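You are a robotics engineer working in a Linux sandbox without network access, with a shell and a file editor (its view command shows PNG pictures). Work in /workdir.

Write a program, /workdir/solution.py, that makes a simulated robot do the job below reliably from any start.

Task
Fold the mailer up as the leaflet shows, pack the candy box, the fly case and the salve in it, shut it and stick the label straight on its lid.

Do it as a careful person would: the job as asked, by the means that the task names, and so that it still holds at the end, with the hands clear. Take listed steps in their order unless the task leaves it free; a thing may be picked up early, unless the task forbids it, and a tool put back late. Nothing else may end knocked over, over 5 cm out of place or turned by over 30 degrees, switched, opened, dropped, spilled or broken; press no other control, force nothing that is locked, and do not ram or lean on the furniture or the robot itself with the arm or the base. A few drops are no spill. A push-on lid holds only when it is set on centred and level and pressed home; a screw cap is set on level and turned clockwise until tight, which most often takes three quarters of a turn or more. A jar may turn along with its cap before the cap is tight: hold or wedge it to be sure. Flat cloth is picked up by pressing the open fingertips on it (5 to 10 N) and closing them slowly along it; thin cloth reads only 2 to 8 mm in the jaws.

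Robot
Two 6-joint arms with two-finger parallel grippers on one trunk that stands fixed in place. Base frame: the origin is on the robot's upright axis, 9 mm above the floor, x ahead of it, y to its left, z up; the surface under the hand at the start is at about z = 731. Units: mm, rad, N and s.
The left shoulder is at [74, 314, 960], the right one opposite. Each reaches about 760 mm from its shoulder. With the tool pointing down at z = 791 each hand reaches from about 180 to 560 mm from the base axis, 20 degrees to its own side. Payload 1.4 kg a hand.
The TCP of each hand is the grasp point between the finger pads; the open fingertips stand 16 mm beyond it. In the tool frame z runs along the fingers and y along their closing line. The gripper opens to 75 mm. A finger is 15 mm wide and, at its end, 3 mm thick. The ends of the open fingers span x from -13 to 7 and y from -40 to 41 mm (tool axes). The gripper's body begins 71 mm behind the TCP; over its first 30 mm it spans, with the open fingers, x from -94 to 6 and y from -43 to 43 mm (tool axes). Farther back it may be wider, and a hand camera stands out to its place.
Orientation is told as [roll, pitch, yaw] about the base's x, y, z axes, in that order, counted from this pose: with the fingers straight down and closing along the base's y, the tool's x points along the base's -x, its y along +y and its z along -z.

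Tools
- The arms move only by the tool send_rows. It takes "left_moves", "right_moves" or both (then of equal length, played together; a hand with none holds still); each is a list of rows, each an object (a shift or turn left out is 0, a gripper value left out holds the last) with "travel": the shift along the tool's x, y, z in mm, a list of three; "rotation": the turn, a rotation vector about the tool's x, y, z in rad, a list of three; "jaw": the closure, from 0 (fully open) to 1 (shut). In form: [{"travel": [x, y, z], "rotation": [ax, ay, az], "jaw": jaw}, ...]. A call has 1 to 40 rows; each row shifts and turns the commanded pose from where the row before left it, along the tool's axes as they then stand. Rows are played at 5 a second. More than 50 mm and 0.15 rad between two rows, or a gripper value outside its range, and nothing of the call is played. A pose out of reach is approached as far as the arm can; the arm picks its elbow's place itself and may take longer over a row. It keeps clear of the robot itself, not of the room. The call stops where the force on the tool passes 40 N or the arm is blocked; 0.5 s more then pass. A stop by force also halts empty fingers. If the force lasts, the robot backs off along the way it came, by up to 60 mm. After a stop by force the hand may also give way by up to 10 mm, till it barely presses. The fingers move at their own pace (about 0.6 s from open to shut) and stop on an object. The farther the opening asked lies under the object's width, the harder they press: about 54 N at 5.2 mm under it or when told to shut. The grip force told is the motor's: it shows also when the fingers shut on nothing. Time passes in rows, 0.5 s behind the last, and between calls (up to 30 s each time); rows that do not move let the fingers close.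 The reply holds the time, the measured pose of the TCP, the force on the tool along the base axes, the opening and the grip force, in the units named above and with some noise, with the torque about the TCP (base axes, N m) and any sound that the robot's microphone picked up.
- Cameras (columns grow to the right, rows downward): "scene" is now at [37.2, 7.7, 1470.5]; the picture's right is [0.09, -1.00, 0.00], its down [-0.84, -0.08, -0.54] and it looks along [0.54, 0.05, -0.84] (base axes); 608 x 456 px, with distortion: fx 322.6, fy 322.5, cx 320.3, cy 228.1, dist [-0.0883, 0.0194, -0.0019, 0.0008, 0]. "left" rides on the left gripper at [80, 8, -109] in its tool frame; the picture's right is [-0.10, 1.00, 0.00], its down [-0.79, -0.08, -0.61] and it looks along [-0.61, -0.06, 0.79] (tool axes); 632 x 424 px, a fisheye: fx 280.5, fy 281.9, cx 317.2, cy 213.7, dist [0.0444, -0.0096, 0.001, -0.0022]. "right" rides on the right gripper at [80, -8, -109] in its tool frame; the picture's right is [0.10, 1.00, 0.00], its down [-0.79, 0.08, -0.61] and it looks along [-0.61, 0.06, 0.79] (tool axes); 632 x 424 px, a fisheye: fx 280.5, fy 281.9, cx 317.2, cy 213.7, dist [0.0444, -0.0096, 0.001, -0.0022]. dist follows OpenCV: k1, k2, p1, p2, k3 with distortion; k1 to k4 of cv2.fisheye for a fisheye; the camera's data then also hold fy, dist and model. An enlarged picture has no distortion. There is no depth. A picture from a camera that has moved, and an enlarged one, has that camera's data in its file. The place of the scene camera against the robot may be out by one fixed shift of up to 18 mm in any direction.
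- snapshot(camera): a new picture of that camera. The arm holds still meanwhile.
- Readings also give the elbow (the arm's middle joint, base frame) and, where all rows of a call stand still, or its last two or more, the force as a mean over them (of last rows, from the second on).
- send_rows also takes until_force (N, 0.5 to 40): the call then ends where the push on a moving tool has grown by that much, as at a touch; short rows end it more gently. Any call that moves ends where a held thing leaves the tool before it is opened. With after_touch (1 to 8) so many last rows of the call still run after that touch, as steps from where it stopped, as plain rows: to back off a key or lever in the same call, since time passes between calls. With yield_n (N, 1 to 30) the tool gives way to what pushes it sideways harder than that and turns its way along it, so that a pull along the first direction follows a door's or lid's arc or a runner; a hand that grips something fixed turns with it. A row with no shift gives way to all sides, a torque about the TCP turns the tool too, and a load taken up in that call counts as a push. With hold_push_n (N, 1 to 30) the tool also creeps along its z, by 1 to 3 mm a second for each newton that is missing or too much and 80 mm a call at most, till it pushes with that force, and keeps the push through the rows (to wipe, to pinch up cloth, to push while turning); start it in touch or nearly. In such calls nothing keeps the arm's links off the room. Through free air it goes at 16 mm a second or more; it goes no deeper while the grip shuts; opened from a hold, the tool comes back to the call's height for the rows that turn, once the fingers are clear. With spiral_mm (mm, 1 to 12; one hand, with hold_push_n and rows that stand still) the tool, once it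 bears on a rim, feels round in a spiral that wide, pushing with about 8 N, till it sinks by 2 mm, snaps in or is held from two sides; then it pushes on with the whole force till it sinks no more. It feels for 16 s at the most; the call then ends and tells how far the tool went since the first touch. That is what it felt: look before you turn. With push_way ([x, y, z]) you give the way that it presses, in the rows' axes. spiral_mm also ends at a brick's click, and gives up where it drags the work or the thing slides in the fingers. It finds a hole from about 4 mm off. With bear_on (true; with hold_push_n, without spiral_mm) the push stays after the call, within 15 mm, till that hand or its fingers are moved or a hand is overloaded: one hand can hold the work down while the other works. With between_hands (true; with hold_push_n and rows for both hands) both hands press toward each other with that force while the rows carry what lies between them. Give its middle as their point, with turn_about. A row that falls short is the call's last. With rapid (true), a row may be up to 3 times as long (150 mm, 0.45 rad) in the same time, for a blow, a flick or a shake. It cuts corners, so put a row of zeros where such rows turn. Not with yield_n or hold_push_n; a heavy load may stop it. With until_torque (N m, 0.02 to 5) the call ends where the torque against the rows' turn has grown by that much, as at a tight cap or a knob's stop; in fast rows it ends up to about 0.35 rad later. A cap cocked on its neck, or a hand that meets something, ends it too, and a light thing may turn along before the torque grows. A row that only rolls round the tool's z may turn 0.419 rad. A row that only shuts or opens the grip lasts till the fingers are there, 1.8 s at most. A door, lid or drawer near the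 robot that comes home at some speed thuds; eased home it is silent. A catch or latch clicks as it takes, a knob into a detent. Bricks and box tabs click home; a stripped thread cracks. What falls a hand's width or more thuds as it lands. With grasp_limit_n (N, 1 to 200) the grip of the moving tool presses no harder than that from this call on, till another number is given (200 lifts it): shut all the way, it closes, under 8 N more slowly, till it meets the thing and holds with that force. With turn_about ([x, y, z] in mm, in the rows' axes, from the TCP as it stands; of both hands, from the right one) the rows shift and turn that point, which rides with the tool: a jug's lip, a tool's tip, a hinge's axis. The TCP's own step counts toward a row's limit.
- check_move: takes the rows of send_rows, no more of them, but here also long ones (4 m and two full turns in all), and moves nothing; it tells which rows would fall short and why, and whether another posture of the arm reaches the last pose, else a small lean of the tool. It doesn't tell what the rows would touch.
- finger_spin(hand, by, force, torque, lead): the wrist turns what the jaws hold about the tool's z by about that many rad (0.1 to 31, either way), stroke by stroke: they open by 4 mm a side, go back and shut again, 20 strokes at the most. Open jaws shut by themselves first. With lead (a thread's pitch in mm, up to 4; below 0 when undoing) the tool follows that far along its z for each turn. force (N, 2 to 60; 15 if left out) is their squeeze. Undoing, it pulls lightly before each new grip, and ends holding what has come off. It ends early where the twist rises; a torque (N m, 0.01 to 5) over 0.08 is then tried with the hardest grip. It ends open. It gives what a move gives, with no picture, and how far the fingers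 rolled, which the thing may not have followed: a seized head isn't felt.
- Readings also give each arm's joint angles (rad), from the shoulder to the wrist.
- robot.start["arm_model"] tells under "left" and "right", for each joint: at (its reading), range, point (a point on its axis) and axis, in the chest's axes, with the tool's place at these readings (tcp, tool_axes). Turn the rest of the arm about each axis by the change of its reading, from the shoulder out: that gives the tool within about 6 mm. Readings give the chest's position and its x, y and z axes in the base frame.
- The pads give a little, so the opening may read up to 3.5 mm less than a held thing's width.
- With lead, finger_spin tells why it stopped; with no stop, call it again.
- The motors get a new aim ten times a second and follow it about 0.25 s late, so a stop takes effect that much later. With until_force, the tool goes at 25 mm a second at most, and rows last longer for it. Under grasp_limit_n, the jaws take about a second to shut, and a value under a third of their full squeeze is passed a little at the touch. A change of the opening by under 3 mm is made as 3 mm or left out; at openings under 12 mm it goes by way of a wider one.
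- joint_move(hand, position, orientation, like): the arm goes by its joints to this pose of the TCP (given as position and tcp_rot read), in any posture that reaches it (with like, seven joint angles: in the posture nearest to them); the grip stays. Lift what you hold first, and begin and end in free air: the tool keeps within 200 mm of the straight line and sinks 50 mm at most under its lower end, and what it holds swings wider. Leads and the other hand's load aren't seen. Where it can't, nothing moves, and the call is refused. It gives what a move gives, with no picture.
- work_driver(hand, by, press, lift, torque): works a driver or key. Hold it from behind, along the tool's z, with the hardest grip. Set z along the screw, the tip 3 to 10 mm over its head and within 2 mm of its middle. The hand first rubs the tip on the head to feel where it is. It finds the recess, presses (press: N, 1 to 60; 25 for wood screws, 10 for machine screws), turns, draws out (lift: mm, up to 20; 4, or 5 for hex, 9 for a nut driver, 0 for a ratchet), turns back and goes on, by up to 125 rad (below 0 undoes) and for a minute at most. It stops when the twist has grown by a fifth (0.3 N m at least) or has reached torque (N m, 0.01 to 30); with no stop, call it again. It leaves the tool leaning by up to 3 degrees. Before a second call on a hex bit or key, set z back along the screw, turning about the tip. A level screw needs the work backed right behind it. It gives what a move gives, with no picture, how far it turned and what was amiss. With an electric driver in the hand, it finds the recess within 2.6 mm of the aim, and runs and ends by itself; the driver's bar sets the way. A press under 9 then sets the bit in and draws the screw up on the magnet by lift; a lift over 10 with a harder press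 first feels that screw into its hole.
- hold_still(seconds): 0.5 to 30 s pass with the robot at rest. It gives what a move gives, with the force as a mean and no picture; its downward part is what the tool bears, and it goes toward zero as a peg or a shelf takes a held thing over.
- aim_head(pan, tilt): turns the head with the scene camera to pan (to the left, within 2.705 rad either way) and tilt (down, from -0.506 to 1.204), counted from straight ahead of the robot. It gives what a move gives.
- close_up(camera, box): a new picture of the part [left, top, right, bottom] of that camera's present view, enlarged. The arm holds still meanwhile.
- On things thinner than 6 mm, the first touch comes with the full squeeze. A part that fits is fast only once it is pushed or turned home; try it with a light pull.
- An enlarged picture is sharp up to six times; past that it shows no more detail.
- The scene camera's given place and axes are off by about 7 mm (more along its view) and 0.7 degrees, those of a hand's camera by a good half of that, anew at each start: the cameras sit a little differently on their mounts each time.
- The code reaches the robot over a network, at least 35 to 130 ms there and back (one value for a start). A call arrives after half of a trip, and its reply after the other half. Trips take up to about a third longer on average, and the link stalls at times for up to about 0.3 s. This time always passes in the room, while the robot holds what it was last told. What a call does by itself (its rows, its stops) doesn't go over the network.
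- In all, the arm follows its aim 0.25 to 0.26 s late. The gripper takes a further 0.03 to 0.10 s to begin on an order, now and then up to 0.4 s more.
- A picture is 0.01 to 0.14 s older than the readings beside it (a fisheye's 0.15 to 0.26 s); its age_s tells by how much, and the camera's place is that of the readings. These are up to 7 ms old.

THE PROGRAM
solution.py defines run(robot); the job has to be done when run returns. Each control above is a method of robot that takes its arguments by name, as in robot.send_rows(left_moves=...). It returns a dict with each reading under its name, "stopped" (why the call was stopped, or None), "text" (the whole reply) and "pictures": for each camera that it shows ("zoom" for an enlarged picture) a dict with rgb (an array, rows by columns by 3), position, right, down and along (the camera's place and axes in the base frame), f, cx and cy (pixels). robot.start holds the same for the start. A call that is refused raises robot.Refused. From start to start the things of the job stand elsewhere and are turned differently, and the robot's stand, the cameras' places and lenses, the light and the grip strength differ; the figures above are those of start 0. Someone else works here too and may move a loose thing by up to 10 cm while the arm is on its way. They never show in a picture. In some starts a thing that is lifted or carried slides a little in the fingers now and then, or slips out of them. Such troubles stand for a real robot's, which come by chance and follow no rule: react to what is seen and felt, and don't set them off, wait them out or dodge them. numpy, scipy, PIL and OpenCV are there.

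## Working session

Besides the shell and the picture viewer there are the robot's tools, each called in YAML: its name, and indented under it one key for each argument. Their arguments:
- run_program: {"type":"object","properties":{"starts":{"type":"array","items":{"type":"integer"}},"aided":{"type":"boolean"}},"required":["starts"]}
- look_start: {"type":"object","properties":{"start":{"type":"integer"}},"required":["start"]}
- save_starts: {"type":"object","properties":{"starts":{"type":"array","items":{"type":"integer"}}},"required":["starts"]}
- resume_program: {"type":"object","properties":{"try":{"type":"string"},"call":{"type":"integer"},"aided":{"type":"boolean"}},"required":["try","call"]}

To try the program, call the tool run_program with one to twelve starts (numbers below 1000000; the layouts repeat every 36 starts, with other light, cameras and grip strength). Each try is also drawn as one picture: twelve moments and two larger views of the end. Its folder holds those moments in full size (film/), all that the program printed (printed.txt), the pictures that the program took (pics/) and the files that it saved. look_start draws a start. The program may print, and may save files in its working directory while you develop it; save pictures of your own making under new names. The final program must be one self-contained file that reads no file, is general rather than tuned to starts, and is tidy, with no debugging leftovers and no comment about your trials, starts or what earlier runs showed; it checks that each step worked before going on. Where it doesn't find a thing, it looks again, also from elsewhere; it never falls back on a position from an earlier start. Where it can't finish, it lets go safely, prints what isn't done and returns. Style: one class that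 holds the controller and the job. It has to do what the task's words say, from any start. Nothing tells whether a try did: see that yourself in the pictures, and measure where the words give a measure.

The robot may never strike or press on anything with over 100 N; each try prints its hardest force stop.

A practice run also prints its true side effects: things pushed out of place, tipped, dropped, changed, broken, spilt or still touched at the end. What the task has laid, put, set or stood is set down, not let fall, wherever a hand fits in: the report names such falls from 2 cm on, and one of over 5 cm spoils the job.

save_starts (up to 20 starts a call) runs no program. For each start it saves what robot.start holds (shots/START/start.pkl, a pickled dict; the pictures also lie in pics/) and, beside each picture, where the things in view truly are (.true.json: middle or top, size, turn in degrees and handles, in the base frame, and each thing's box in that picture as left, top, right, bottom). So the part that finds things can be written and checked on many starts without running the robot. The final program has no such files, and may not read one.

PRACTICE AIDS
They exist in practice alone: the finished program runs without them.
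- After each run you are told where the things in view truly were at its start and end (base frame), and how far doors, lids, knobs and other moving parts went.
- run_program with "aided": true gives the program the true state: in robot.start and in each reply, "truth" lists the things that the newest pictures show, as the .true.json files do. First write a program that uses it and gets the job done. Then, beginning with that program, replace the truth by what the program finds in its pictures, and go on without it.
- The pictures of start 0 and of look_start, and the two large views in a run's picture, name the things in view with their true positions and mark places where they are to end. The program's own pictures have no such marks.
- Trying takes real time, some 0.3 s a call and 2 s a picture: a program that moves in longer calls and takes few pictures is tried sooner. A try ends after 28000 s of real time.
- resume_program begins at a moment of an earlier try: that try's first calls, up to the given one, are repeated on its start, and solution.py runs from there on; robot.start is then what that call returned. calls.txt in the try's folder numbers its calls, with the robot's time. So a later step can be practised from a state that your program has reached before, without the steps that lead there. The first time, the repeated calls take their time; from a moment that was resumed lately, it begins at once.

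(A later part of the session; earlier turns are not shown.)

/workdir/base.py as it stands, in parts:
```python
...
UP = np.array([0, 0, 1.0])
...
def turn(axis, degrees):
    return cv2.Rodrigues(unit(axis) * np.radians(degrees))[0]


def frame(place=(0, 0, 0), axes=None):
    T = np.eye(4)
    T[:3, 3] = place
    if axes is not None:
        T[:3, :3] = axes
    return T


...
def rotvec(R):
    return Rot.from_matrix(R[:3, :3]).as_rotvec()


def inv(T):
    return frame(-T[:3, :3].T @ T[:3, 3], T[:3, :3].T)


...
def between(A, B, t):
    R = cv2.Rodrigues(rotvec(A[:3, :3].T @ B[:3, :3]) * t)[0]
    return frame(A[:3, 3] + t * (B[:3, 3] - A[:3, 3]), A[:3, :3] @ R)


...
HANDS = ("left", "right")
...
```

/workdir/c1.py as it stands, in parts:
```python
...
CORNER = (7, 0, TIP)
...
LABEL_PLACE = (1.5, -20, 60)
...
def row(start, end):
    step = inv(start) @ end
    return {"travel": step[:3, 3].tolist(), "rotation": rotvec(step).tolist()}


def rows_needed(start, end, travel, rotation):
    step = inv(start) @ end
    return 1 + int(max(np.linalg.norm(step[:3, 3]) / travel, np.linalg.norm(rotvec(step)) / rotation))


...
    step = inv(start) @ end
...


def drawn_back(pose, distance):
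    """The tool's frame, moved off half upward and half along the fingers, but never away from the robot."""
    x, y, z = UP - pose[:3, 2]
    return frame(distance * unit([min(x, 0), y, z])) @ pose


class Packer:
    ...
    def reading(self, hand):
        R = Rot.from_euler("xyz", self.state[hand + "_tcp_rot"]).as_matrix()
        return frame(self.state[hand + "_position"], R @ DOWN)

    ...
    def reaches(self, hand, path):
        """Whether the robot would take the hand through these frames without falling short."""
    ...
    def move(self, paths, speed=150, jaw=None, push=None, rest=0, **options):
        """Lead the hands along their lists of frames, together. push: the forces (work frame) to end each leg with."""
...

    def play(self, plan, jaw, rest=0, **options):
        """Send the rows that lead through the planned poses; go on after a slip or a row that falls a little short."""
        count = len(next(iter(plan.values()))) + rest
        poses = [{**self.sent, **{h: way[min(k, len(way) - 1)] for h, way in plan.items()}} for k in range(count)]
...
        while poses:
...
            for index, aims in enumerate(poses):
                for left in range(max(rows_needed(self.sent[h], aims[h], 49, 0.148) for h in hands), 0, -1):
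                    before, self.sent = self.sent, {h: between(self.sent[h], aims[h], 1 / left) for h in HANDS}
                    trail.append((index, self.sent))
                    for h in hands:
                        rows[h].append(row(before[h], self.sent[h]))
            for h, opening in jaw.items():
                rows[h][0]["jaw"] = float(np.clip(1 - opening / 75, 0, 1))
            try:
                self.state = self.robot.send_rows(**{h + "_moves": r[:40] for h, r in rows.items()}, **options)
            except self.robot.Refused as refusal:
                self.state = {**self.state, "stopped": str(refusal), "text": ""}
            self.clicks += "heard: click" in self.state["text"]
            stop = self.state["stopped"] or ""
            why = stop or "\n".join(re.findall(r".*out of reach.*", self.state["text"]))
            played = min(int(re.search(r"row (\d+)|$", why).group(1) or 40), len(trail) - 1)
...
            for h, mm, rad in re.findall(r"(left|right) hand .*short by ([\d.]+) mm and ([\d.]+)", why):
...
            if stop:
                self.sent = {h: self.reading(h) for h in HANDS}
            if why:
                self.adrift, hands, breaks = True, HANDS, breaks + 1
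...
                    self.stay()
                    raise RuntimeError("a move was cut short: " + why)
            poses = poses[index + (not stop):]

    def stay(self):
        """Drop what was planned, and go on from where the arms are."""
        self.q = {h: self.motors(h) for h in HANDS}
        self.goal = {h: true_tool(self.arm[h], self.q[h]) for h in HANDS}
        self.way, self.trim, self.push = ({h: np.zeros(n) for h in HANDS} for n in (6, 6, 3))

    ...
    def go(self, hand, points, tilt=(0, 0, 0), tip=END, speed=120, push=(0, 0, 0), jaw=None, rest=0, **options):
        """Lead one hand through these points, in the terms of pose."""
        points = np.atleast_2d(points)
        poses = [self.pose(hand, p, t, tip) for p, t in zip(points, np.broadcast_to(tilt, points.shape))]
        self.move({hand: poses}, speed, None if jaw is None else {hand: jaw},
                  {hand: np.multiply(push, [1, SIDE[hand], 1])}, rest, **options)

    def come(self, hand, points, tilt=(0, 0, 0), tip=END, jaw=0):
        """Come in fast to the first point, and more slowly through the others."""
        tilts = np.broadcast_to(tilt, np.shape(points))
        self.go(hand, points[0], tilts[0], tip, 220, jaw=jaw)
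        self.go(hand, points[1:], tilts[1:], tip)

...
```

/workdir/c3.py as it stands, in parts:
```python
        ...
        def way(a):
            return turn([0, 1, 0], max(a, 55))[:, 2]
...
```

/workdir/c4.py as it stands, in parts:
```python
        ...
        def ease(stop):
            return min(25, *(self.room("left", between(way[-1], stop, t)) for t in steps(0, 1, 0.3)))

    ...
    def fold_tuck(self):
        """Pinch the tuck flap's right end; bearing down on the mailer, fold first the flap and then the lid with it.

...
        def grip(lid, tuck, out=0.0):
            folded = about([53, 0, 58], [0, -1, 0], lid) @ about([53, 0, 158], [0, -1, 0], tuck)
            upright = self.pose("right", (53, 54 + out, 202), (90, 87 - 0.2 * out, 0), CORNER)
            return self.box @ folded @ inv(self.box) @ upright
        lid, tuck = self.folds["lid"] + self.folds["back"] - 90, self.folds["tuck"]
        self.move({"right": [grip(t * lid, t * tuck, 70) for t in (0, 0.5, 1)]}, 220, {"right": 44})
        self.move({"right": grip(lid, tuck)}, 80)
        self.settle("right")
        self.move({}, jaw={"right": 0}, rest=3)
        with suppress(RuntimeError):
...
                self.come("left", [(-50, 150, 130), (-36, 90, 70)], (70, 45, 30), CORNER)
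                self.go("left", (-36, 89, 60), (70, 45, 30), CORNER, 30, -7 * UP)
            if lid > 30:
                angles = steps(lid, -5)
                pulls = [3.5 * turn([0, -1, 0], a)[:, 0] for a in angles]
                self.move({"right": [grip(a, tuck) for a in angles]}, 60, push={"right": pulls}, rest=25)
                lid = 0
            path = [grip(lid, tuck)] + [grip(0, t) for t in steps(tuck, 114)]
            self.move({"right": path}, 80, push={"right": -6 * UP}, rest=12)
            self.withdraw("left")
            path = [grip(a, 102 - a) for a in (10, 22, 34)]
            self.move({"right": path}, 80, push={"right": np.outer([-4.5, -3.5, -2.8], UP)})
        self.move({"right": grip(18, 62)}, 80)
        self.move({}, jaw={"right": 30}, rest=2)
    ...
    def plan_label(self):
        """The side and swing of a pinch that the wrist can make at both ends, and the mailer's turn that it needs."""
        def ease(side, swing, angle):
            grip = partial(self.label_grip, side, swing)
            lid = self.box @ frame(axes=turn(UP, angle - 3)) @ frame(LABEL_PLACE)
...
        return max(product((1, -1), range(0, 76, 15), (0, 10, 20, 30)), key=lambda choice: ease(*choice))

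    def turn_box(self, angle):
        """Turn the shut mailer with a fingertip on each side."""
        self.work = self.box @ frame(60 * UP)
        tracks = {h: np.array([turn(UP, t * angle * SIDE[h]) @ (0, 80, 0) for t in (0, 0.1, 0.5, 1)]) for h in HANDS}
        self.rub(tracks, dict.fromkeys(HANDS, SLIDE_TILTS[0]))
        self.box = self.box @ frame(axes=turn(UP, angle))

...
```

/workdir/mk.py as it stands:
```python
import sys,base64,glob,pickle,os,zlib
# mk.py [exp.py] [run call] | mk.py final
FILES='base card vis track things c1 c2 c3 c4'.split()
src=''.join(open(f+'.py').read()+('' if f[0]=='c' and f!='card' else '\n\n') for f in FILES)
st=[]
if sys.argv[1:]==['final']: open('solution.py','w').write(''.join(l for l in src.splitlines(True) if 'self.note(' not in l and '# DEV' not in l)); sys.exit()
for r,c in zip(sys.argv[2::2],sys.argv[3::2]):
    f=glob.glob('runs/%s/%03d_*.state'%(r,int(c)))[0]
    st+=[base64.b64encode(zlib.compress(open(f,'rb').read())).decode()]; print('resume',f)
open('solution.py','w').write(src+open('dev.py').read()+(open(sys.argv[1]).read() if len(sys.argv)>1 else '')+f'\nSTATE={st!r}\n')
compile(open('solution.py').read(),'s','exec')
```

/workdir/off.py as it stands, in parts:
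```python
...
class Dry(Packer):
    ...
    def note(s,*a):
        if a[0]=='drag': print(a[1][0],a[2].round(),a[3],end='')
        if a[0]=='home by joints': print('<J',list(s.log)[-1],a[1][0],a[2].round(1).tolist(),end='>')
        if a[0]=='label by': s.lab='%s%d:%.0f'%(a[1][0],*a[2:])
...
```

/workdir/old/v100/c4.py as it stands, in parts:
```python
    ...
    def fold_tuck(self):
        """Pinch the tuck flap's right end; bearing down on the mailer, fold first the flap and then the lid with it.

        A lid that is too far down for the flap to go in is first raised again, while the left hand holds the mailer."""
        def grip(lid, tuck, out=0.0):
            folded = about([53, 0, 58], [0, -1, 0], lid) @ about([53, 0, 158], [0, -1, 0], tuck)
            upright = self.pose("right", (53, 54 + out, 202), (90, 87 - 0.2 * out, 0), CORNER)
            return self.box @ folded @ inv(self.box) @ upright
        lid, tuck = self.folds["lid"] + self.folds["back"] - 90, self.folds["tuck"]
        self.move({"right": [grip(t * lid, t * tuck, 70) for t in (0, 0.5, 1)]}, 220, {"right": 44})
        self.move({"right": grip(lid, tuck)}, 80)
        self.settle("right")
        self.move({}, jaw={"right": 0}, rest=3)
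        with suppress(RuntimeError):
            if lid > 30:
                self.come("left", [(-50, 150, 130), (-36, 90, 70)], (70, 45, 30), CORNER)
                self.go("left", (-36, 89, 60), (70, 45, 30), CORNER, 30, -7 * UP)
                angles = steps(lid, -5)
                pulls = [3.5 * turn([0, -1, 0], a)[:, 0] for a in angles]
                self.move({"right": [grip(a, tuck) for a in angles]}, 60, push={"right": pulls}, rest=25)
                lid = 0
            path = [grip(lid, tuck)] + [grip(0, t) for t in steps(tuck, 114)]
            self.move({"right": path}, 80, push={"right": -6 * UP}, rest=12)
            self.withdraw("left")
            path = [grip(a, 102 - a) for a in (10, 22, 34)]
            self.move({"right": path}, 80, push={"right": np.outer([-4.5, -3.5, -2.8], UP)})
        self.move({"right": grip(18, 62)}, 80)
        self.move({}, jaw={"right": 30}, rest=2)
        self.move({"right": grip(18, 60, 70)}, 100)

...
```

```bash
cd /workdir && grep -n "by_joints\|in_reach" c*.py | cut -c1-120 && python3 - <<'E'
def sub(f,a,b):
    s=open(f).read(); assert s.count(a)==1,(f,a); open(f,'w').write(s.replace(a,b))
s=open('c1.py').read()
a=s.index('    def play(self'); b=s.index('    def stay(self')
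s=s[:a]+'''    def play(self, plan, jaw, rest=0, **options):
        """Send the rows that lead through the planned poses; go on after a slip or a row that falls a little short."""
        count = len(next(iter(plan.values()))) + rest
        poses = [{**self.sent, **{h: way[min(k, len(way) - 1)] for h, way in plan.items()}} for k in range(count)]
        hands, breaks, lost = list(plan), 0, 0.0
        while poses:
            rows, trail = {h: [] for h in hands}, [(0, self.sent)]
            for index, aims in enumerate(poses):
                for left in range(max(rows_needed(self.sent[h], aims[h], 49, 0.148) for h in hands), 0, -1):
                    before, self.sent = self.sent, {h: between(self.sent[h], aims[h], 1 / left) for h in HANDS}
                    trail.append((index, self.sent))
                    for h in hands:
                        rows[h].append(row(before[h], self.sent[h]))
            for h, opening in jaw.items():
                rows[h][0]["jaw"] = float(np.clip(1 - opening / 75, 0, 1))
            try:
                self.state = self.robot.send_rows(**{h + "_moves": r[:40] for h, r in rows.items()}, **options)
            except self.robot.Refused as refusal:
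                self.state = {**self.state, "stopped": str(refusal), "text": ""}
            self.clicks += "heard: click" in self.state["text"]
            stop = self.state["stopped"] or ""
            why = stop or "\\n".join(re.findall(r".*out of reach.*", self.state["text"]))
            played = min(int(re.search(r"row (\\d+)|$", why).group(1) or 40), len(trail) - 1)
            index, self.sent = trail[played]
            # The robot goes on from where a row has fallen short, and so does the rest of this move.
            for h, mm, rad in re.findall(r"(left|right) hand .*short by ([\\d.]+) mm and ([\\d.]+)", why):
                shift = setback(trail[played - 1][1][h], self.sent[h], float(mm), float(rad))
                for aims in self.sent, *poses:
                    aims[h] = shift @ aims[h]
                lost += float(mm)
            if stop:
                self.sent = {h: self.reading(h) for h in HANDS}
            if why:
                self.adrift, hands, breaks = True, HANDS, breaks + 1
                if breaks > 40 or lost > 45 or stop and "left the tool" not in stop:
                    self.stay()
                    raise RuntimeError("a move was cut short: " + why)
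            poses = poses[index + (not stop):]

'''+s[b:]
open('c1.py','w').write(s)
sub('c1.py','''def drawn_back(pose''','''def setback(start, end, mm, rad):
    """The motion that takes a row's end back to where it fell short by so much."""
    step = inv(start) @ end
    whole = np.linalg.norm(step[:3, 3]) + 100 * np.linalg.norm(rotvec(step)) + 1e-6
    return between(end, start, min((mm + 100 * rad) / whole, 1)) @ inv(end)


def drawn_back(pose''')
sub('c1.py','for aims in self.sent, *poses:','for aims in [self.sent, *poses]:')
s=open('c4.py').read()
a=s.index('        def ease(side, swing, angle):'); b=s.index('    def turn_box(')
s=s[:a]+'''        def ease(side, swing, angle):
            grip = partial(self.label_grip, side, swing)
            lid = self.box @ frame(axes=turn(UP, angle - 3)) @ frame(LABEL_PLACE)
            peel = [grip(self.feeder, *place) for place in ((-33, 7), (0, 6), (20, 85))]
            room = min(12, *(self.room("right", pose) for pose in [*peel, grip(lid, 6, 35)]))
            path = [grip(self.feeder, -30, 70), *peel, grip(lid, 0, 85, 70)]
            in_reach = room > -15 and self.reaches("right", [frame([-5, 0, -8]) @ pose for pose in path])
            if room > 0 and not in_reach and not angle: self.note('not in reach', side, swing, round(room))
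            return room + 15 * in_reach + side / 2 - swing / 8 - angle / 3
        return max(product((1, -1), range(0, 76, 15), (0, 10, 20, 30)), key=lambda choice: ease(*choice))

'''+s[b:]
open('c4.py','w').write(s)
sub('c4.py','''            if lid > 30:
                self.come("left", [(-50, 150, 130), (-36, 90, 70)], (70, 45, 30), CORNER)
                self.go("left", (-36, 89, 60), (70, 45, 30), CORNER, 30, -7 * UP)
                angles''','''            if max(lid, tuck) > 30:
                self.come("left", [(-50, 150, 130), (-36, 90, 70)], (70, 45, 30), CORNER)
                self.go("left", (-36, 89, 60), (70, 45, 30), CORNER, 30, -7 * UP)
            if lid > 30:
                angles''')
sub('c4.py','''A lid that is too far down for the flap to go in is first raised again, while the left hand holds the mailer."""''','''At a second go the left hand holds the mailer, and a lid too far down for the flap to go in is raised."""''')
E
sed -n '/^def between/,/^$/p' base.py; grep -h "STOP" runs/09*/printed.txt | sed 's/.*\] //' | sed 's/[0-9.]\+/N/g' | sort | uniq -c | sort -rn | head; python3 mk.py
```

```text
c1.py:241:    def by_joints(self, hand, pose, q):
c1.py:251:            self.by_joints(h, self.aim(h), self.q[h])
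c1.py:267:            self.by_joints(h, PARK[h], self.solve(h, PARK[h], ELBOW_UP)[0])
c4.py:348:            return room + 25 * in_reach[side, swing] + side / 2 - swing / 8 - angle / 3
c4.py:350:        in_reach = {pinch: self.reaches("right", [self.label_grip(*pinch, self.feeder, *place) for place in wa
c4.py:352:        self.note('in reach', [p for p in in_reach if in_reach[p]])
def between(A, B, t):
    R = cv2.Rodrigues(rotvec(A[:3, :3].T @ B[:3, :3]) * t)[0]
    return frame(A[:3, 3] + t * (B[:3, 3] - A[:3, 3]), A[:3, :3] @ R)

     49 stopped in row N (left hand): the held thing left the tool; the commanded pose is now the measured one
     32 stopped in row N (right hand): the held thing left the tool; the commanded pose is now the measured one
     11 stopped in row N (right hand): the force on the tool passed its limit at N N (the readings are from after the stop); th
      9 stopped in row N (left hand): the force on the tool passed its limit at N N (the readings are from after the stop); the
      4 stopped in row N (right hand): the arm was blocked (forearm on something outside); the commanded pose is now the measur
      2 stopped in row N (right hand): the force on the tool passed its limit at N N (the readings are from after the stop); t
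      1 stopped in row N (right hand): the arm was blocked (hand on something outside); the commanded pose is now the measured o
      1 stopped in row N (left hand): the arm was blocked (forearm on something outside); the commanded pose is now the measure
      1 stopped (right hand): the force on the tool passed its limit at N N (the readings are from after the stop); the command
```

```bash
cd /workdir && grep -h "out of reach" runs/*/printed.txt | grep -v -c "hand .*short by [0-9.]* mm and [0-9.]*"; grep -h "out of reach" runs/*/printed.txt | grep -v "hand .*short by [0-9.]* mm and [0-9.]*" | head -3 | cut -c1-200; tail -n 3 solution.py | cut -c1-100; cat summ.py | cut -c1-200
```

```text
0
def exp(j): j.do_job()

STATE=[]
import json,glob,pickle
for s in range(36):
    T={}
    for c in ['scene','left','right']:
        for t in json.load(open(f'shots/{s}/pics/000_{c}.true.json'))['things']: T[t['name']]=t
    st=pickle.load(open(f'shots/{s}/start.pkl','rb'))
    print(s, 'L',st['left_position'],'R',st['right_position'], st['head pan, tilt'])
    for n,t in T.items():
        if 'size' in t and 'centre' in t: print('    ',n,t['centre'],t['size'],t['yaw'],t['foot_top_z'])
```

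run_program:
  starts: [737,922,1216,1214,1215,1208,1198,1221,1200,1206,1190,1211]
  aided: true

```text
start 737: the program ran to its end; ended at 1544 s after 919 calls; force stops 0; side effects: none; picture: runs/106_start737/film.png
truly, at the start (base frame, mm): mailer middle [477.0, -100.0, 738.0], turned -93.0 degrees; candy box middle [456.0, 235.0, 745.0], turned -80.0 degrees; mailer inside top [481.0, -100.0, 740.0], turned -93.0 degrees; fly case middle [526.0, 382.0, 745.0], turned -32.0 degrees; salve middle [362.0, 114.0, 745.0], turned 2.0 degrees; label middle [469.0, -368.0, 812.0], turned -125.0 degrees; mailer front wall middle [397.0, -96.0, 738.0], turned to 0.0 degrees (shut 90.0, open 0.0); mailer right front ear middle [392.0, -208.0, 738.0], turned to -0.0 degrees (shut 90.0, open 0.0); mailer right outer wall middle [471.0, -222.0, 738.0], turned to -0.0 degrees (shut 90.0, open 0.0); mailer left front ear middle [404.0, 16.0, 738.0], turned to -0.0 degrees (shut 90.0, open 0.0); mailer right wall top middle [469.0, -255.0, 738.0], turned to -0.0 degrees (shut 90.0, open 0.0); mailer right inner wall middle [467.0, -286.0, 738.0], turned to -0.0 degrees (shut 90.0, open 0.0); mailer left outer wall middle [483.0, 22.0, 738.0], turned to -0.0 degrees (shut 90.0, open 0.0); mailer right back ear middle [550.0, -216.0, 738.0], turned to 0.0 degrees (shut 90.0, open 0.0); mailer back wall middle [557.0, -104.0, 738.0], turned to -0.0 degrees (shut 90.0, open 0.0); mailer left wall top middle [485.0, 55.0, 738.0], turned to -0.0 degrees (shut 90.0, open 0.0)
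truly, at the end (base frame, mm): mailer middle [510.0, 75.0, 738.0], turned -86.0 degrees; label middle [516.0, 56.0, 796.0], turned -86.0 degrees; label feeder middle [506.0, -394.0, 774.0], turned -125.0 degrees; mailer left front ear middle [474.0, 163.0, 766.0], turned to 89.4 degrees (shut 90.0, open 0.0); mailer left wall top middle [503.0, 165.0, 797.0], turned to 84.5 degrees (shut 90.0, open 0.0); mailer left outer wall middle [503.0, 168.0, 768.0], turned to 89.5 degrees (shut 90.0, open 0.0); mailer left inner wall middle [504.0, 161.0, 769.0], turned to 94.8 degrees (shut 90.0, open 0.0); mailer left lid wing middle [505.0, 154.0, 773.0], turned to 97.9 degrees (shut 90.0, open 0.0)
truly, parts that move: mailer front wall turns from 90 (shut) to 0 (open) degrees: 0 at the start, 0 to 153.1 on the way, 89.3 at the end; mailer right front ear turns from 90 (shut) to 0 (open) degrees: -0 at the start, -52.1 to 159.3 on the way, 89.4 at the end; mailer right outer wall turns from 90 (shut) to 0 (open) degrees: -0 at the start, -0 to 90.5 on the way, 89.5 at the end; mailer left front ear turns from 90 (shut) to 0 (open) degrees: -0 at the start, -52.1 to 156.7 on the way, 89.4 at the end; mailer right wall top turns from 90 (shut) to 0 (open) degrees: -0 at the start, -0 to 93.3 on the way, 87.4 at the end; mailer right inner wall turns from 90 (shut) to 0 (open) degrees: -0 at the start, -0 to 126.5 on the way, 91.9 at the end; mailer left outer wall turns from 90 (shut) to 0 (open) degrees: -0 at the start, -0 to 90.5 on the way, 89.5 at the end; mailer right back ear turns from 90 (shut) to 0 (open) degrees: 0 at the start, -34.7 to 159.5 on the way, 89.5 at the end

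start 922: the program ran to its end; ended at 272 s after 234 calls; force stops 2, the hardest at 70 N; side effects: none; picture: runs/106_start922/film.png
truly, at the start (base frame, mm): mailer middle [411.0, 75.0, 732.0], turned 114.0 degrees; candy box middle [479.0, 310.0, 739.0], turned 88.0 degrees; mailer inside top [408.0, 73.0, 734.0], turned 114.0 degrees; fly case middle [453.0, 425.0, 739.0], turned -22.0 degrees; salve middle [304.0, 334.0, 739.0], turned 101.0 degrees; label middle [275.0, -318.0, 806.0], turned -79.0 degrees; label feeder middle [319.0, -309.0, 768.0], turned -79.0 degrees; mailer right inner wall middle [337.0, 245.0, 732.0], turned to -0.0 degrees (shut 90.0, open 0.0); mailer right wall top middle [349.0, 217.0, 732.0], turned to -0.0 degrees (shut 90.0, open 0.0); mailer right outer wall middle [362.0, 187.0, 732.0], turned to -0.0 degrees (shut 90.0, open 0.0); mailer right back ear middle [294.0, 146.0, 732.0], turned to 0.0 degrees (shut 90.0, open 0.0); mailer right front ear middle [439.0, 209.0, 732.0], turned to -0.0 degrees (shut 90.0, open 0.0); mailer right lid wing middle [224.0, 105.0, 732.0], turned to 0.0 degrees (shut 90.0, open 0.0); mailer back wall middle [337.0, 42.0, 732.0], turned to -0.0 degrees (shut 90.0, open 0.0); mailer front wall middle [485.0, 107.0, 732.0], turned to 0.0 degrees (shut 90.0, open 0.0); mailer lid middle [265.0, 11.0, 732.0], turned to -0.0 degrees (shut 90.0, open 0.0)
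truly, at the end (base frame, mm): mailer middle [311.0, 71.0, 732.0], turned -171.0 degrees; candy box middle [479.0, 310.0, 739.0], turned 88.0 degrees; mailer inside top [312.0, 67.0, 734.0], turned -171.0 degrees; fly case middle [453.0, 425.0, 739.0], turned -22.0 degrees; salve middle [304.0, 334.0, 739.0], turned 101.0 degrees; label middle [275.0, -318.0, 806.0], turned -79.0 degrees; label feeder middle [319.0, -309.0, 768.0], turned -79.0 degrees; mailer front wall middle [298.0, 151.0, 732.0], turned to -0.0 degrees (shut 90.0, open 0.0); mailer tuck flap middle [349.0, -160.0, 732.0], turned to 0.1 degrees (shut 90.0, open 0.0); mailer right front ear middle [187.0, 131.0, 732.0], turned to 0.0 degrees (shut 90.0, open 0.0); mailer left front ear middle [409.0, 168.0, 732.0], turned to 0.0 degrees (shut 90.0, open 0.0); mailer right lid wing middle [235.0, -103.0, 732.0], turned to 0.0 degrees (shut 90.0, open 0.0); mailer leaflet middle [623.0, 395.0, 864.0], turned -92.0 degrees; mailer lid middle [337.0, -86.0, 732.0], turned to -0.0 degrees (shut 90.0, open 0.0); mailer right outer wall middle [190.0, 51.0, 732.0], turned to 0.0 degrees (shut 90.0, open 0.0)
truly, parts that move: mailer right inner wall turns from 90 (shut) to 0 (open) degrees: -0 at the start, -0 to -0 on the way, 0 at the end; mailer right wall top turns from 90 (shut) to 0 (open) degrees: -0 at the start, -0 to 0.1 on the way, 0.1 at the end; mailer right outer wall turns from 90 (shut) to 0 (open) degrees: -0 at the start, -0 to -0 on the way, 0 at the end; mailer right back ear turns from 90 (shut) to 0 (open) degrees: 0 at the start, 0 to 0 on the way, 0 at the end; mailer right front ear turns from 90 (shut) to 0 (open) degrees: -0 at the start, -0 to -0 on the way, 0 at the end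; mailer right lid wing turns from 90 (shut) to 0 (open) degrees: 0 at the start, -0.1 to 0 on the way, 0 at the end; mailer back wall turns from 90 (shut) to 0 (open) degrees: -0 at the start, -0 to -0 on the way, 0 at the end; mailer front wall turns from 90 (shut) to 0 (open) degrees: 0 at the start, 0 to 0 on the way, -0 at the end

start 1216: the program ran to its end; ended at 1579 s after 933 calls; force stops 0; side effects: none; picture: runs/106_start1216/film.png
truly, at the start (base frame, mm): mailer middle [503.0, 26.0, 741.0], turned 27.0 degrees; candy box middle [338.0, 345.0, 748.0], turned -98.0 degrees; mailer inside top [501.0, 30.0, 743.0], turned 27.0 degrees; fly case middle [410.0, 492.0, 748.0], turned 44.0 degrees; salve middle [227.0, 289.0, 748.0], turned -144.0 degrees; label middle [399.0, -206.0, 815.0], turned -120.0 degrees; mailer left inner wall middle [337.0, -59.0, 741.0], turned to -0.0 degrees (shut 90.0, open 0.0); mailer left wall top middle [365.0, -44.0, 741.0], turned to -0.0 degrees (shut 90.0, open 0.0); mailer left outer wall middle [393.0, -30.0, 741.0], turned to -0.0 degrees (shut 90.0, open 0.0); mailer left back ear middle [366.0, 45.0, 741.0], turned to 0.0 degrees (shut 90.0, open 0.0); mailer tuck flap middle [396.0, 235.0, 741.0], turned to -0.0 degrees (shut 90.0, open 0.0); mailer left lid wing middle [338.0, 122.0, 741.0], turned to 0.0 degrees (shut 90.0, open 0.0); mailer left front ear middle [438.0, -95.0, 741.0], turned to -0.0 degrees (shut 90.0, open 0.0); mailer lid middle [430.0, 168.0, 741.0], turned to -0.0 degrees (shut 90.0, open 0.0); label feeder middle [438.0, -229.0, 777.0], turned -120.0 degrees; mailer back wall middle [466.0, 98.0, 741.0], turned to -0.0 degrees (shut 90.0, open 0.0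)
truly, at the end (base frame, mm): mailer middle [412.0, 74.0, 741.0], turned -94.0 degrees; label middle [410.0, 49.0, 799.0], turned -94.0 degrees; label feeder middle [438.0, -229.0, 777.0], turned -120.0 degrees; mailer left wall top middle [419.0, 164.0, 800.0], turned to 81.0 degrees (shut 90.0, open 0.0); mailer left front ear middle [390.0, 166.0, 769.0], turned to 89.4 degrees (shut 90.0, open 0.0); mailer left outer wall middle [419.0, 167.0, 771.0], turned to 89.6 degrees (shut 90.0, open 0.0); mailer left inner wall middle [419.0, 160.0, 772.0], turned to 98.2 degrees (shut 90.0, open 0.0); mailer left lid wing middle [419.0, 153.0, 776.0], turned to 95.2 degrees (shut 90.0, open 0.0); mailer leaflet middle [593.0, 488.0, 872.0], turned -89.0 degrees; mailer front wall middle [360.0, 78.0, 770.0], turned to 89.3 degrees (shut 90.0, open 0.0); mailer tuck flap middle [363.0, 77.0, 769.0], turned to 88.0 degrees (shut 90.0, open 0.0); mailer lid middle [412.0, 74.0, 797.0], turned to 91.5 degrees (shut 90.0, open 0.0)
truly, parts that move: mailer left inner wall turns from 90 (shut) to 0 (open) degrees: -0 at the start, -0 to 128.8 on the way, 98.2 at the end; mailer left wall top turns from 90 (shut) to 0 (open) degrees: -0 at the start, -0 to 95.6 on the way, 81 at the end; mailer left outer wall turns from 90 (shut) to 0 (open) degrees: -0 at the start, -0 to 90.5 on the way, 89.6 at the end; mailer left back ear turns from 90 (shut) to 0 (open) degrees: 0 at the start, -17.2 to 153.2 on the way, 89.5 at the end; mailer tuck flap turns from 90 (shut) to 0 (open) degrees: -0 at the start, -0 to 110.6 on the way, 88 at the end; mailer left lid wing turns from 90 (shut) to 0 (open) degrees: 0 at the start, -1.2 to 162 on the way, 95.2 at the end; mailer left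 front ear turns from 90 (shut) to 0 (open) degrees: -0 at the start, -27.9 to 155 on the way, 89.4 at the end; mailer lid turns from 90 (shut) to 0 (open) degrees: -0 at the start, -4.1 to 91.5 on the way, 91.5 at the end

start 1214: the program ran to its end; ended at 1434 s after 850 calls; force stops 0; side effects: none; picture: runs/106_start1214/film.png
truly, at the start (base frame, mm): mailer middle [377.0, 163.0, 746.0], turned -93.0 degrees; candy box middle [338.0, 628.0, 753.0], turned 91.0 degrees; mailer inside top [381.0, 163.0, 747.0], turned -93.0 degrees; fly case middle [291.0, 487.0, 753.0], turned -102.0 degrees; salve middle [198.0, 473.0, 753.0], turned -144.0 degrees; label middle [434.0, -160.0, 820.0], turned -63.0 degrees; mailer left inner wall middle [387.0, 349.0, 746.0], turned to -0.0 degrees (shut 90.0, open 0.0); mailer left wall top middle [385.0, 317.0, 746.0], turned to -0.0 degrees (shut 90.0, open 0.0); mailer left outer wall middle [384.0, 285.0, 746.0], turned to -0.0 degrees (shut 90.0, open 0.0); mailer left front ear middle [304.0, 279.0, 746.0], turned to -0.0 degrees (shut 90.0, open 0.0); mailer left back ear middle [462.0, 271.0, 746.0], turned to 0.0 degrees (shut 90.0, open 0.0); mailer front wall middle [297.0, 167.0, 746.0], turned to 0.0 degrees (shut 90.0, open 0.0); mailer left lid wing middle [542.0, 257.0, 746.0], turned to 0.0 degrees (shut 90.0, open 0.0); mailer back wall middle [457.0, 158.0, 746.0], turned to -0.0 degrees (shut 90.0, open 0.0); label feeder middle [475.0, -140.0, 782.0], turned -63.0 degrees; mailer leaflet middle [534.0, 611.0, 877.0], turned -81.0 degrees
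truly, at the end (base frame, mm): mailer middle [404.0, 134.0, 746.0], turned -92.0 degrees; label middle [402.0, 109.0, 803.0], turned -91.0 degrees; mailer left wall top middle [407.0, 224.0, 804.0], turned to 81.6 degrees (shut 90.0, open 0.0); mailer left front ear middle [377.0, 225.0, 774.0], turned to 89.4 degrees (shut 90.0, open 0.0); mailer left outer wall middle [407.0, 227.0, 775.0], turned to 89.6 degrees (shut 90.0, open 0.0); mailer left inner wall middle [406.0, 220.0, 777.0], turned to 97.6 degrees (shut 90.0, open 0.0); mailer left lid wing middle [407.0, 214.0, 780.0], turned to 95.4 degrees (shut 90.0, open 0.0); mailer front wall middle [352.0, 135.0, 775.0], turned to 89.3 degrees (shut 90.0, open 0.0); mailer tuck flap middle [355.0, 135.0, 774.0], turned to 88.1 degrees (shut 90.0, open 0.0); mailer lid middle [404.0, 134.0, 801.0], turned to 91.5 degrees (shut 90.0, open 0.0); mailer leaflet middle [534.0, 611.0, 877.0], turned -81.0 degrees; label feeder middle [475.0, -140.0, 782.0], turned -63.0 degrees; mailer back wall middle [454.0, 132.0, 775.0], turned to 91.2 degrees (shut 90.0, open 0.0); mailer right wall top middle [401.0, 44.0, 804.0], turned to 89.5 degrees (shut 90.0, open 0.0); mailer right lid wing middle [402.0, 53.0, 780.0], turned to 94.0 degrees (shut 90.0, open 0.0); mailer right front ear middle [371.0, 45.0, 774.0], turned to 89.4 degrees (shut 90.0, open 0.0)
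truly, parts that move: mailer left inner wall turns from 90 (shut) to 0 (open) degrees: -0 at the start, -8 to 126.2 on the way, 97.6 at the end; mailer left wall top turns from 90 (shut) to 0 (open) degrees: -0 at the start, -0 to 94.5 on the way, 81.6 at the end; mailer left outer wall turns from 90 (shut) to 0 (open) degrees: -0 at the start, -0.1 to 90.5 on the way, 89.6 at the end; mailer left front ear turns from 90 (shut) to 0 (open) degrees: -0 at the start, -27.9 to 152.1 on the way, 89.4 at the end; mailer left back ear turns from 90 (shut) to 0 (open) degrees: 0 at the start, -18.2 to 150.2 on the way, 89.5 at the end; mailer front wall turns from 90 (shut) to 0 (open) degrees: 0 at the start, 0 to 146.4 on the way, 89.3 at the end; mailer left lid wing turns from 90 (shut) to 0 (open) degrees: 0 at the start, -0.8 to 162.8 on the way, 95.4 at the end; mailer back wall turns from 90 (shut) to 0 (open) degrees: -0 at the start, -0.1 to 151 on the way, 91.2 at the end

start 1215: the program ran to its end; ended at 1470 s after 888 calls; force stops 1, the hardest at 40 N; side effects: none; picture: runs/106_start1215/film.png
truly, at the start (base frame, mm): mailer middle [401.0, -152.0, 733.0], turned -116.0 degrees; candy box middle [559.0, 110.0, 740.0], turned 72.0 degrees; mailer inside top [404.0, -154.0, 734.0], turned -116.0 degrees; fly case middle [350.0, 54.0, 740.0], turned -135.0 degrees; salve middle [420.0, 158.0, 740.0], turned 12.0 degrees; label middle [490.0, -433.0, 807.0], turned -78.0 degrees; mailer right front ear middle [280.0, -218.0, 733.0], turned to -0.0 degrees (shut 90.0, open 0.0); mailer front wall middle [329.0, -117.0, 733.0], turned to 0.0 degrees (shut 90.0, open 0.0); mailer right outer wall middle [347.0, -262.0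, 733.0], turned to -0.0 degrees (shut 90.0, open 0.0); mailer right wall top middle [333.0, -291.0, 733.0], turned to -0.0 degrees (shut 90.0, open 0.0); mailer right inner wall middle [319.0, -319.0, 733.0], turned to -0.0 degrees (shut 90.0, open 0.0); mailer left front ear middle [379.0, -16.0, 733.0], turned to -0.0 degrees (shut 90.0, open 0.0); mailer right back ear middle [422.0, -288.0, 733.0], turned to 0.0 degrees (shut 90.0, open 0.0); mailer back wall middle [473.0, -188.0, 733.0], turned to -0.0 degrees (shut 90.0, open 0.0); mailer left outer wall middle [455.0, -42.0, 733.0], turned to -0.0 degrees (shut 90.0, open 0.0); mailer left wall top middle [469.0, -13.0, 733.0], turned to -0.0 degrees (shut 90.0, open 0.0)
truly, at the end (base frame, mm): mailer middle [444.0, 37.0, 733.0], turned -91.0 degrees; label middle [445.0, 14.0, 790.0], turned -90.0 degrees; label feeder middle [535.0, -424.0, 769.0], turned -78.0 degrees; mailer left wall top middle [447.0, 127.0, 791.0], turned to 84.0 degrees (shut 90.0, open 0.0); mailer left front ear middle [417.0, 128.0, 761.0], turned to 89.4 degrees (shut 90.0, open 0.0); mailer left outer wall middle [447.0, 131.0, 762.0], turned to 89.5 degrees (shut 90.0, open 0.0); mailer left inner wall middle [446.0, 124.0, 763.0], turned to 95.2 degrees (shut 90.0, open 0.0); mailer left lid wing middle [447.0, 117.0, 767.0], turned to 95.2 degrees (shut 90.0, open 0.0)
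truly, parts that move: mailer right front ear turns from 90 (shut) to 0 (open) degrees: -0 at the start, -40.2 to 163.8 on the way, 89.4 at the end; mailer front wall turns from 90 (shut) to 0 (open) degrees: 0 at the start, 0 to 149.9 on the way, 89.3 at the end; mailer right outer wall turns from 90 (shut) to 0 (open) degrees: -0 at the start, -0 to 90.5 on the way, 89.5 at the end; mailer right wall top turns from 90 (shut) to 0 (open) degrees: -0 at the start, -0 to 94.4 on the way, 88.4 at the end; mailer right inner wall turns from 90 (shut) to 0 (open) degrees: -0 at the start, -0 to 127.7 on the way, 90.9 at the end; mailer left front ear turns from 90 (shut) to 0 (open) degrees: -0 at the start, -40.2 to 154.5 on the way, 89.4 at the end; mailer right back ear turns from 90 (shut) to 0 (open) degrees: 0 at the start, -54.3 to 159.5 on the way, 89.5 at the end; mailer back wall turns from 90 (shut) to 0 (open) degrees: -0 at the start, -1 to 155.2 on the way, 91.2 at the end

start 1208: the program ran to its end; ended at 1494 s after 885 calls; force stops 0; side effects: none; picture: runs/106_start1208/film.png
truly, at the start (base frame, mm): mailer middle [445.0, 122.0, 735.0], turned 171.0 degrees; candy box middle [382.0, 320.0, 742.0], turned 157.0 degrees; mailer inside top [444.0, 118.0, 736.0], turned 171.0 degrees; fly case middle [289.0, 390.0, 742.0], turned -84.0 degrees; salve middle [212.0, 439.0, 742.0], turned -87.0 degrees; label middle [371.0, -239.0, 809.0], turned -77.0 degrees; mailer right lid wing middle [319.0, -20.0, 735.0], turned to 0.0 degrees (shut 90.0, open 0.0); mailer right back ear middle [321.0, 61.0, 735.0], turned to 0.0 degrees (shut 90.0, open 0.0); mailer right wall top middle [291.0, 146.0, 735.0], turned to -0.0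 degrees (shut 90.0, open 0.0); mailer right outer wall middle [323.0, 141.0, 735.0], turned to -0.0 degrees (shut 90.0, open 0.0); mailer right inner wall middle [260.0, 150.0, 735.0], turned to -0.0 degrees (shut 90.0, open 0.0); mailer lid middle [421.0, -35.0, 735.0], turned to -0.0 degrees (shut 90.0, open 0.0); mailer back wall middle [432.0, 43.0, 735.0], turned to -0.0 degrees (shut 90.0, open 0.0); mailer tuck flap middle [409.0, -110.0, 735.0], turned to -0.0 degrees (shut 90.0, open 0.0); mailer right front ear middle [345.0, 217.0, 735.0], turned to -0.0 degrees (shut 90.0, open 0.0); label feeder middle [416.0, -229.0, 771.0], turned -77.0 degrees
truly, at the end (base frame, mm): mailer middle [412.0, 117.0, 735.0], turned -90.0 degrees; label middle [412.0, 95.0, 792.0], turned -90.0 degrees; mailer left wall top middle [412.0, 207.0, 794.0], turned to 82.0 degrees (shut 90.0, open 0.0); mailer left front ear middle [383.0, 207.0, 763.0], turned to 89.4 degrees (shut 90.0, open 0.0); label feeder middle [416.0, -229.0, 771.0], turned -77.0 degrees; mailer left outer wall middle [412.0, 210.0, 764.0], turned to 89.6 degrees (shut 90.0, open 0.0); mailer left inner wall middle [412.0, 203.0, 766.0], turned to 97.2 degrees (shut 90.0, open 0.0); mailer left lid wing middle [413.0, 196.0, 770.0], turned to 95.9 degrees (shut 90.0, open 0.0); mailer leaflet middle [541.0, 519.0, 866.0], turned -84.0 degrees; mailer front wall middle [361.0, 117.0, 764.0], turned to 89.3 degrees (shut 90.0, open 0.0); mailer tuck flap middle [364.0, 117.0, 763.0], turned to 88.1 degrees (shut 90.0, open 0.0); mailer lid middle [413.0, 117.0, 791.0], turned to 91.5 degrees (shut 90.0, open 0.0); mailer back wall middle [463.0, 117.0, 764.0], turned to 91.2 degrees (shut 90.0, open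 0.0)
truly, parts that move: mailer right lid wing turns from 90 (shut) to 0 (open) degrees: 0 at the start, -14.3 to 161.3 on the way, 94.9 at the end; mailer right back ear turns from 90 (shut) to 0 (open) degrees: 0 at the start, -35.4 to 152.2 on the way, 89.5 at the end; mailer right wall top turns from 90 (shut) to 0 (open) degrees: -0 at the start, -0.8 to 94.5 on the way, 87.5 at the end; mailer right outer wall turns from 90 (shut) to 0 (open) degrees: -0 at the start, -0 to 90.5 on the way, 89.5 at the end; mailer right inner wall turns from 90 (shut) to 0 (open) degrees: -0 at the start, -0.9 to 133.6 on the way, 91.8 at the end; mailer lid turns from 90 (shut) to 0 (open) degrees: -0 at the start, -4 to 91.5 on the way, 91.5 at the end; mailer back wall turns from 90 (shut) to 0 (open) degrees: -0 at the start, -0 to 150.1 on the way, 91.2 at the end; mailer tuck flap turns from 90 (shut) to 0 (open) degrees: -0 at the start, -0.1 to 115.6 on the way, 88.1 at the end

start 1198: the program ran to its end; ended at 1497 s after 890 calls; force stops 0; side effects: none; picture: runs/106_start1198/film.png
truly, at the start (base frame, mm): mailer middle [273.0, -8.0, 748.0], turned -99.0 degrees; candy box middle [415.0, 274.0, 755.0], turned -145.0 degrees; mailer inside top [277.0, -8.0, 749.0], turned -99.0 degrees; fly case middle [414.0, 445.0, 755.0], turned 19.0 degrees; salve middle [239.0, 427.0, 755.0], turned 33.0 degrees; label middle [474.0, -291.0, 822.0], turned -68.0 degrees; mailer left inner wall middle [301.0, 176.0, 748.0], turned to -0.0 degrees (shut 90.0, open 0.0); mailer back wall middle [352.0, -20.0, 748.0], turned to -0.0 degrees (shut 90.0, open 0.0); mailer left wall top middle [296.0, 145.0, 748.0], turned to -0.0 degrees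 (shut 90.0, open 0.0); mailer front wall middle [193.0, 4.0, 748.0], turned to 0.0 degrees (shut 90.0, open 0.0); mailer right outer wall middle [254.0, -129.0, 748.0], turned to -0.0 degrees (shut 90.0, open 0.0); mailer right back ear middle [334.0, -131.0, 748.0], turned to 0.0 degrees (shut 90.0, open 0.0); mailer right front ear middle [177.0, -107.0, 748.0], turned to -0.0 degrees (shut 90.0, open 0.0); mailer left outer wall middle [291.0, 113.0, 748.0], turned to -0.0 degrees (shut 90.0, open 0.0); mailer right wall top middle [249.0, -161.0, 748.0], turned to -0.0 degrees (shut 90.0, open 0.0); mailer lid middle [430.0, -32.0, 748.0], turned to -0.0 degrees (shut 90.0, open 0.0)
truly, at the end (base frame, mm): mailer middle [441.0, 31.0, 748.0], turned -92.0 degrees; label middle [443.0, 13.0, 806.0], turned -92.0 degrees; label feeder middle [517.0, -274.0, 784.0], turned -68.0 degrees; mailer leaflet middle [585.0, 424.0, 879.0], turned -88.0 degrees; mailer left wall top middle [444.0, 121.0, 806.0], turned to 83.6 degrees (shut 90.0, open 0.0); mailer left front ear middle [415.0, 122.0, 776.0], turned to 89.4 degrees (shut 90.0, open 0.0); mailer left outer wall middle [444.0, 124.0, 777.0], turned to 89.6 degrees (shut 90.0, open 0.0); mailer left inner wall middle [444.0, 117.0, 779.0], turned to 95.6 degrees (shut 90.0, open 0.0); mailer left lid wing middle [445.0, 112.0, 783.0], turned to 92.4 degrees (shut 90.0, open 0.0); mailer right wall top middle [439.0, -59.0, 806.0], turned to 86.2 degrees (shut 90.0, open 0.0); mailer right front ear middle [409.0, -58.0, 776.0], turned to 89.4 degrees (shut 90.0, open 0.0)
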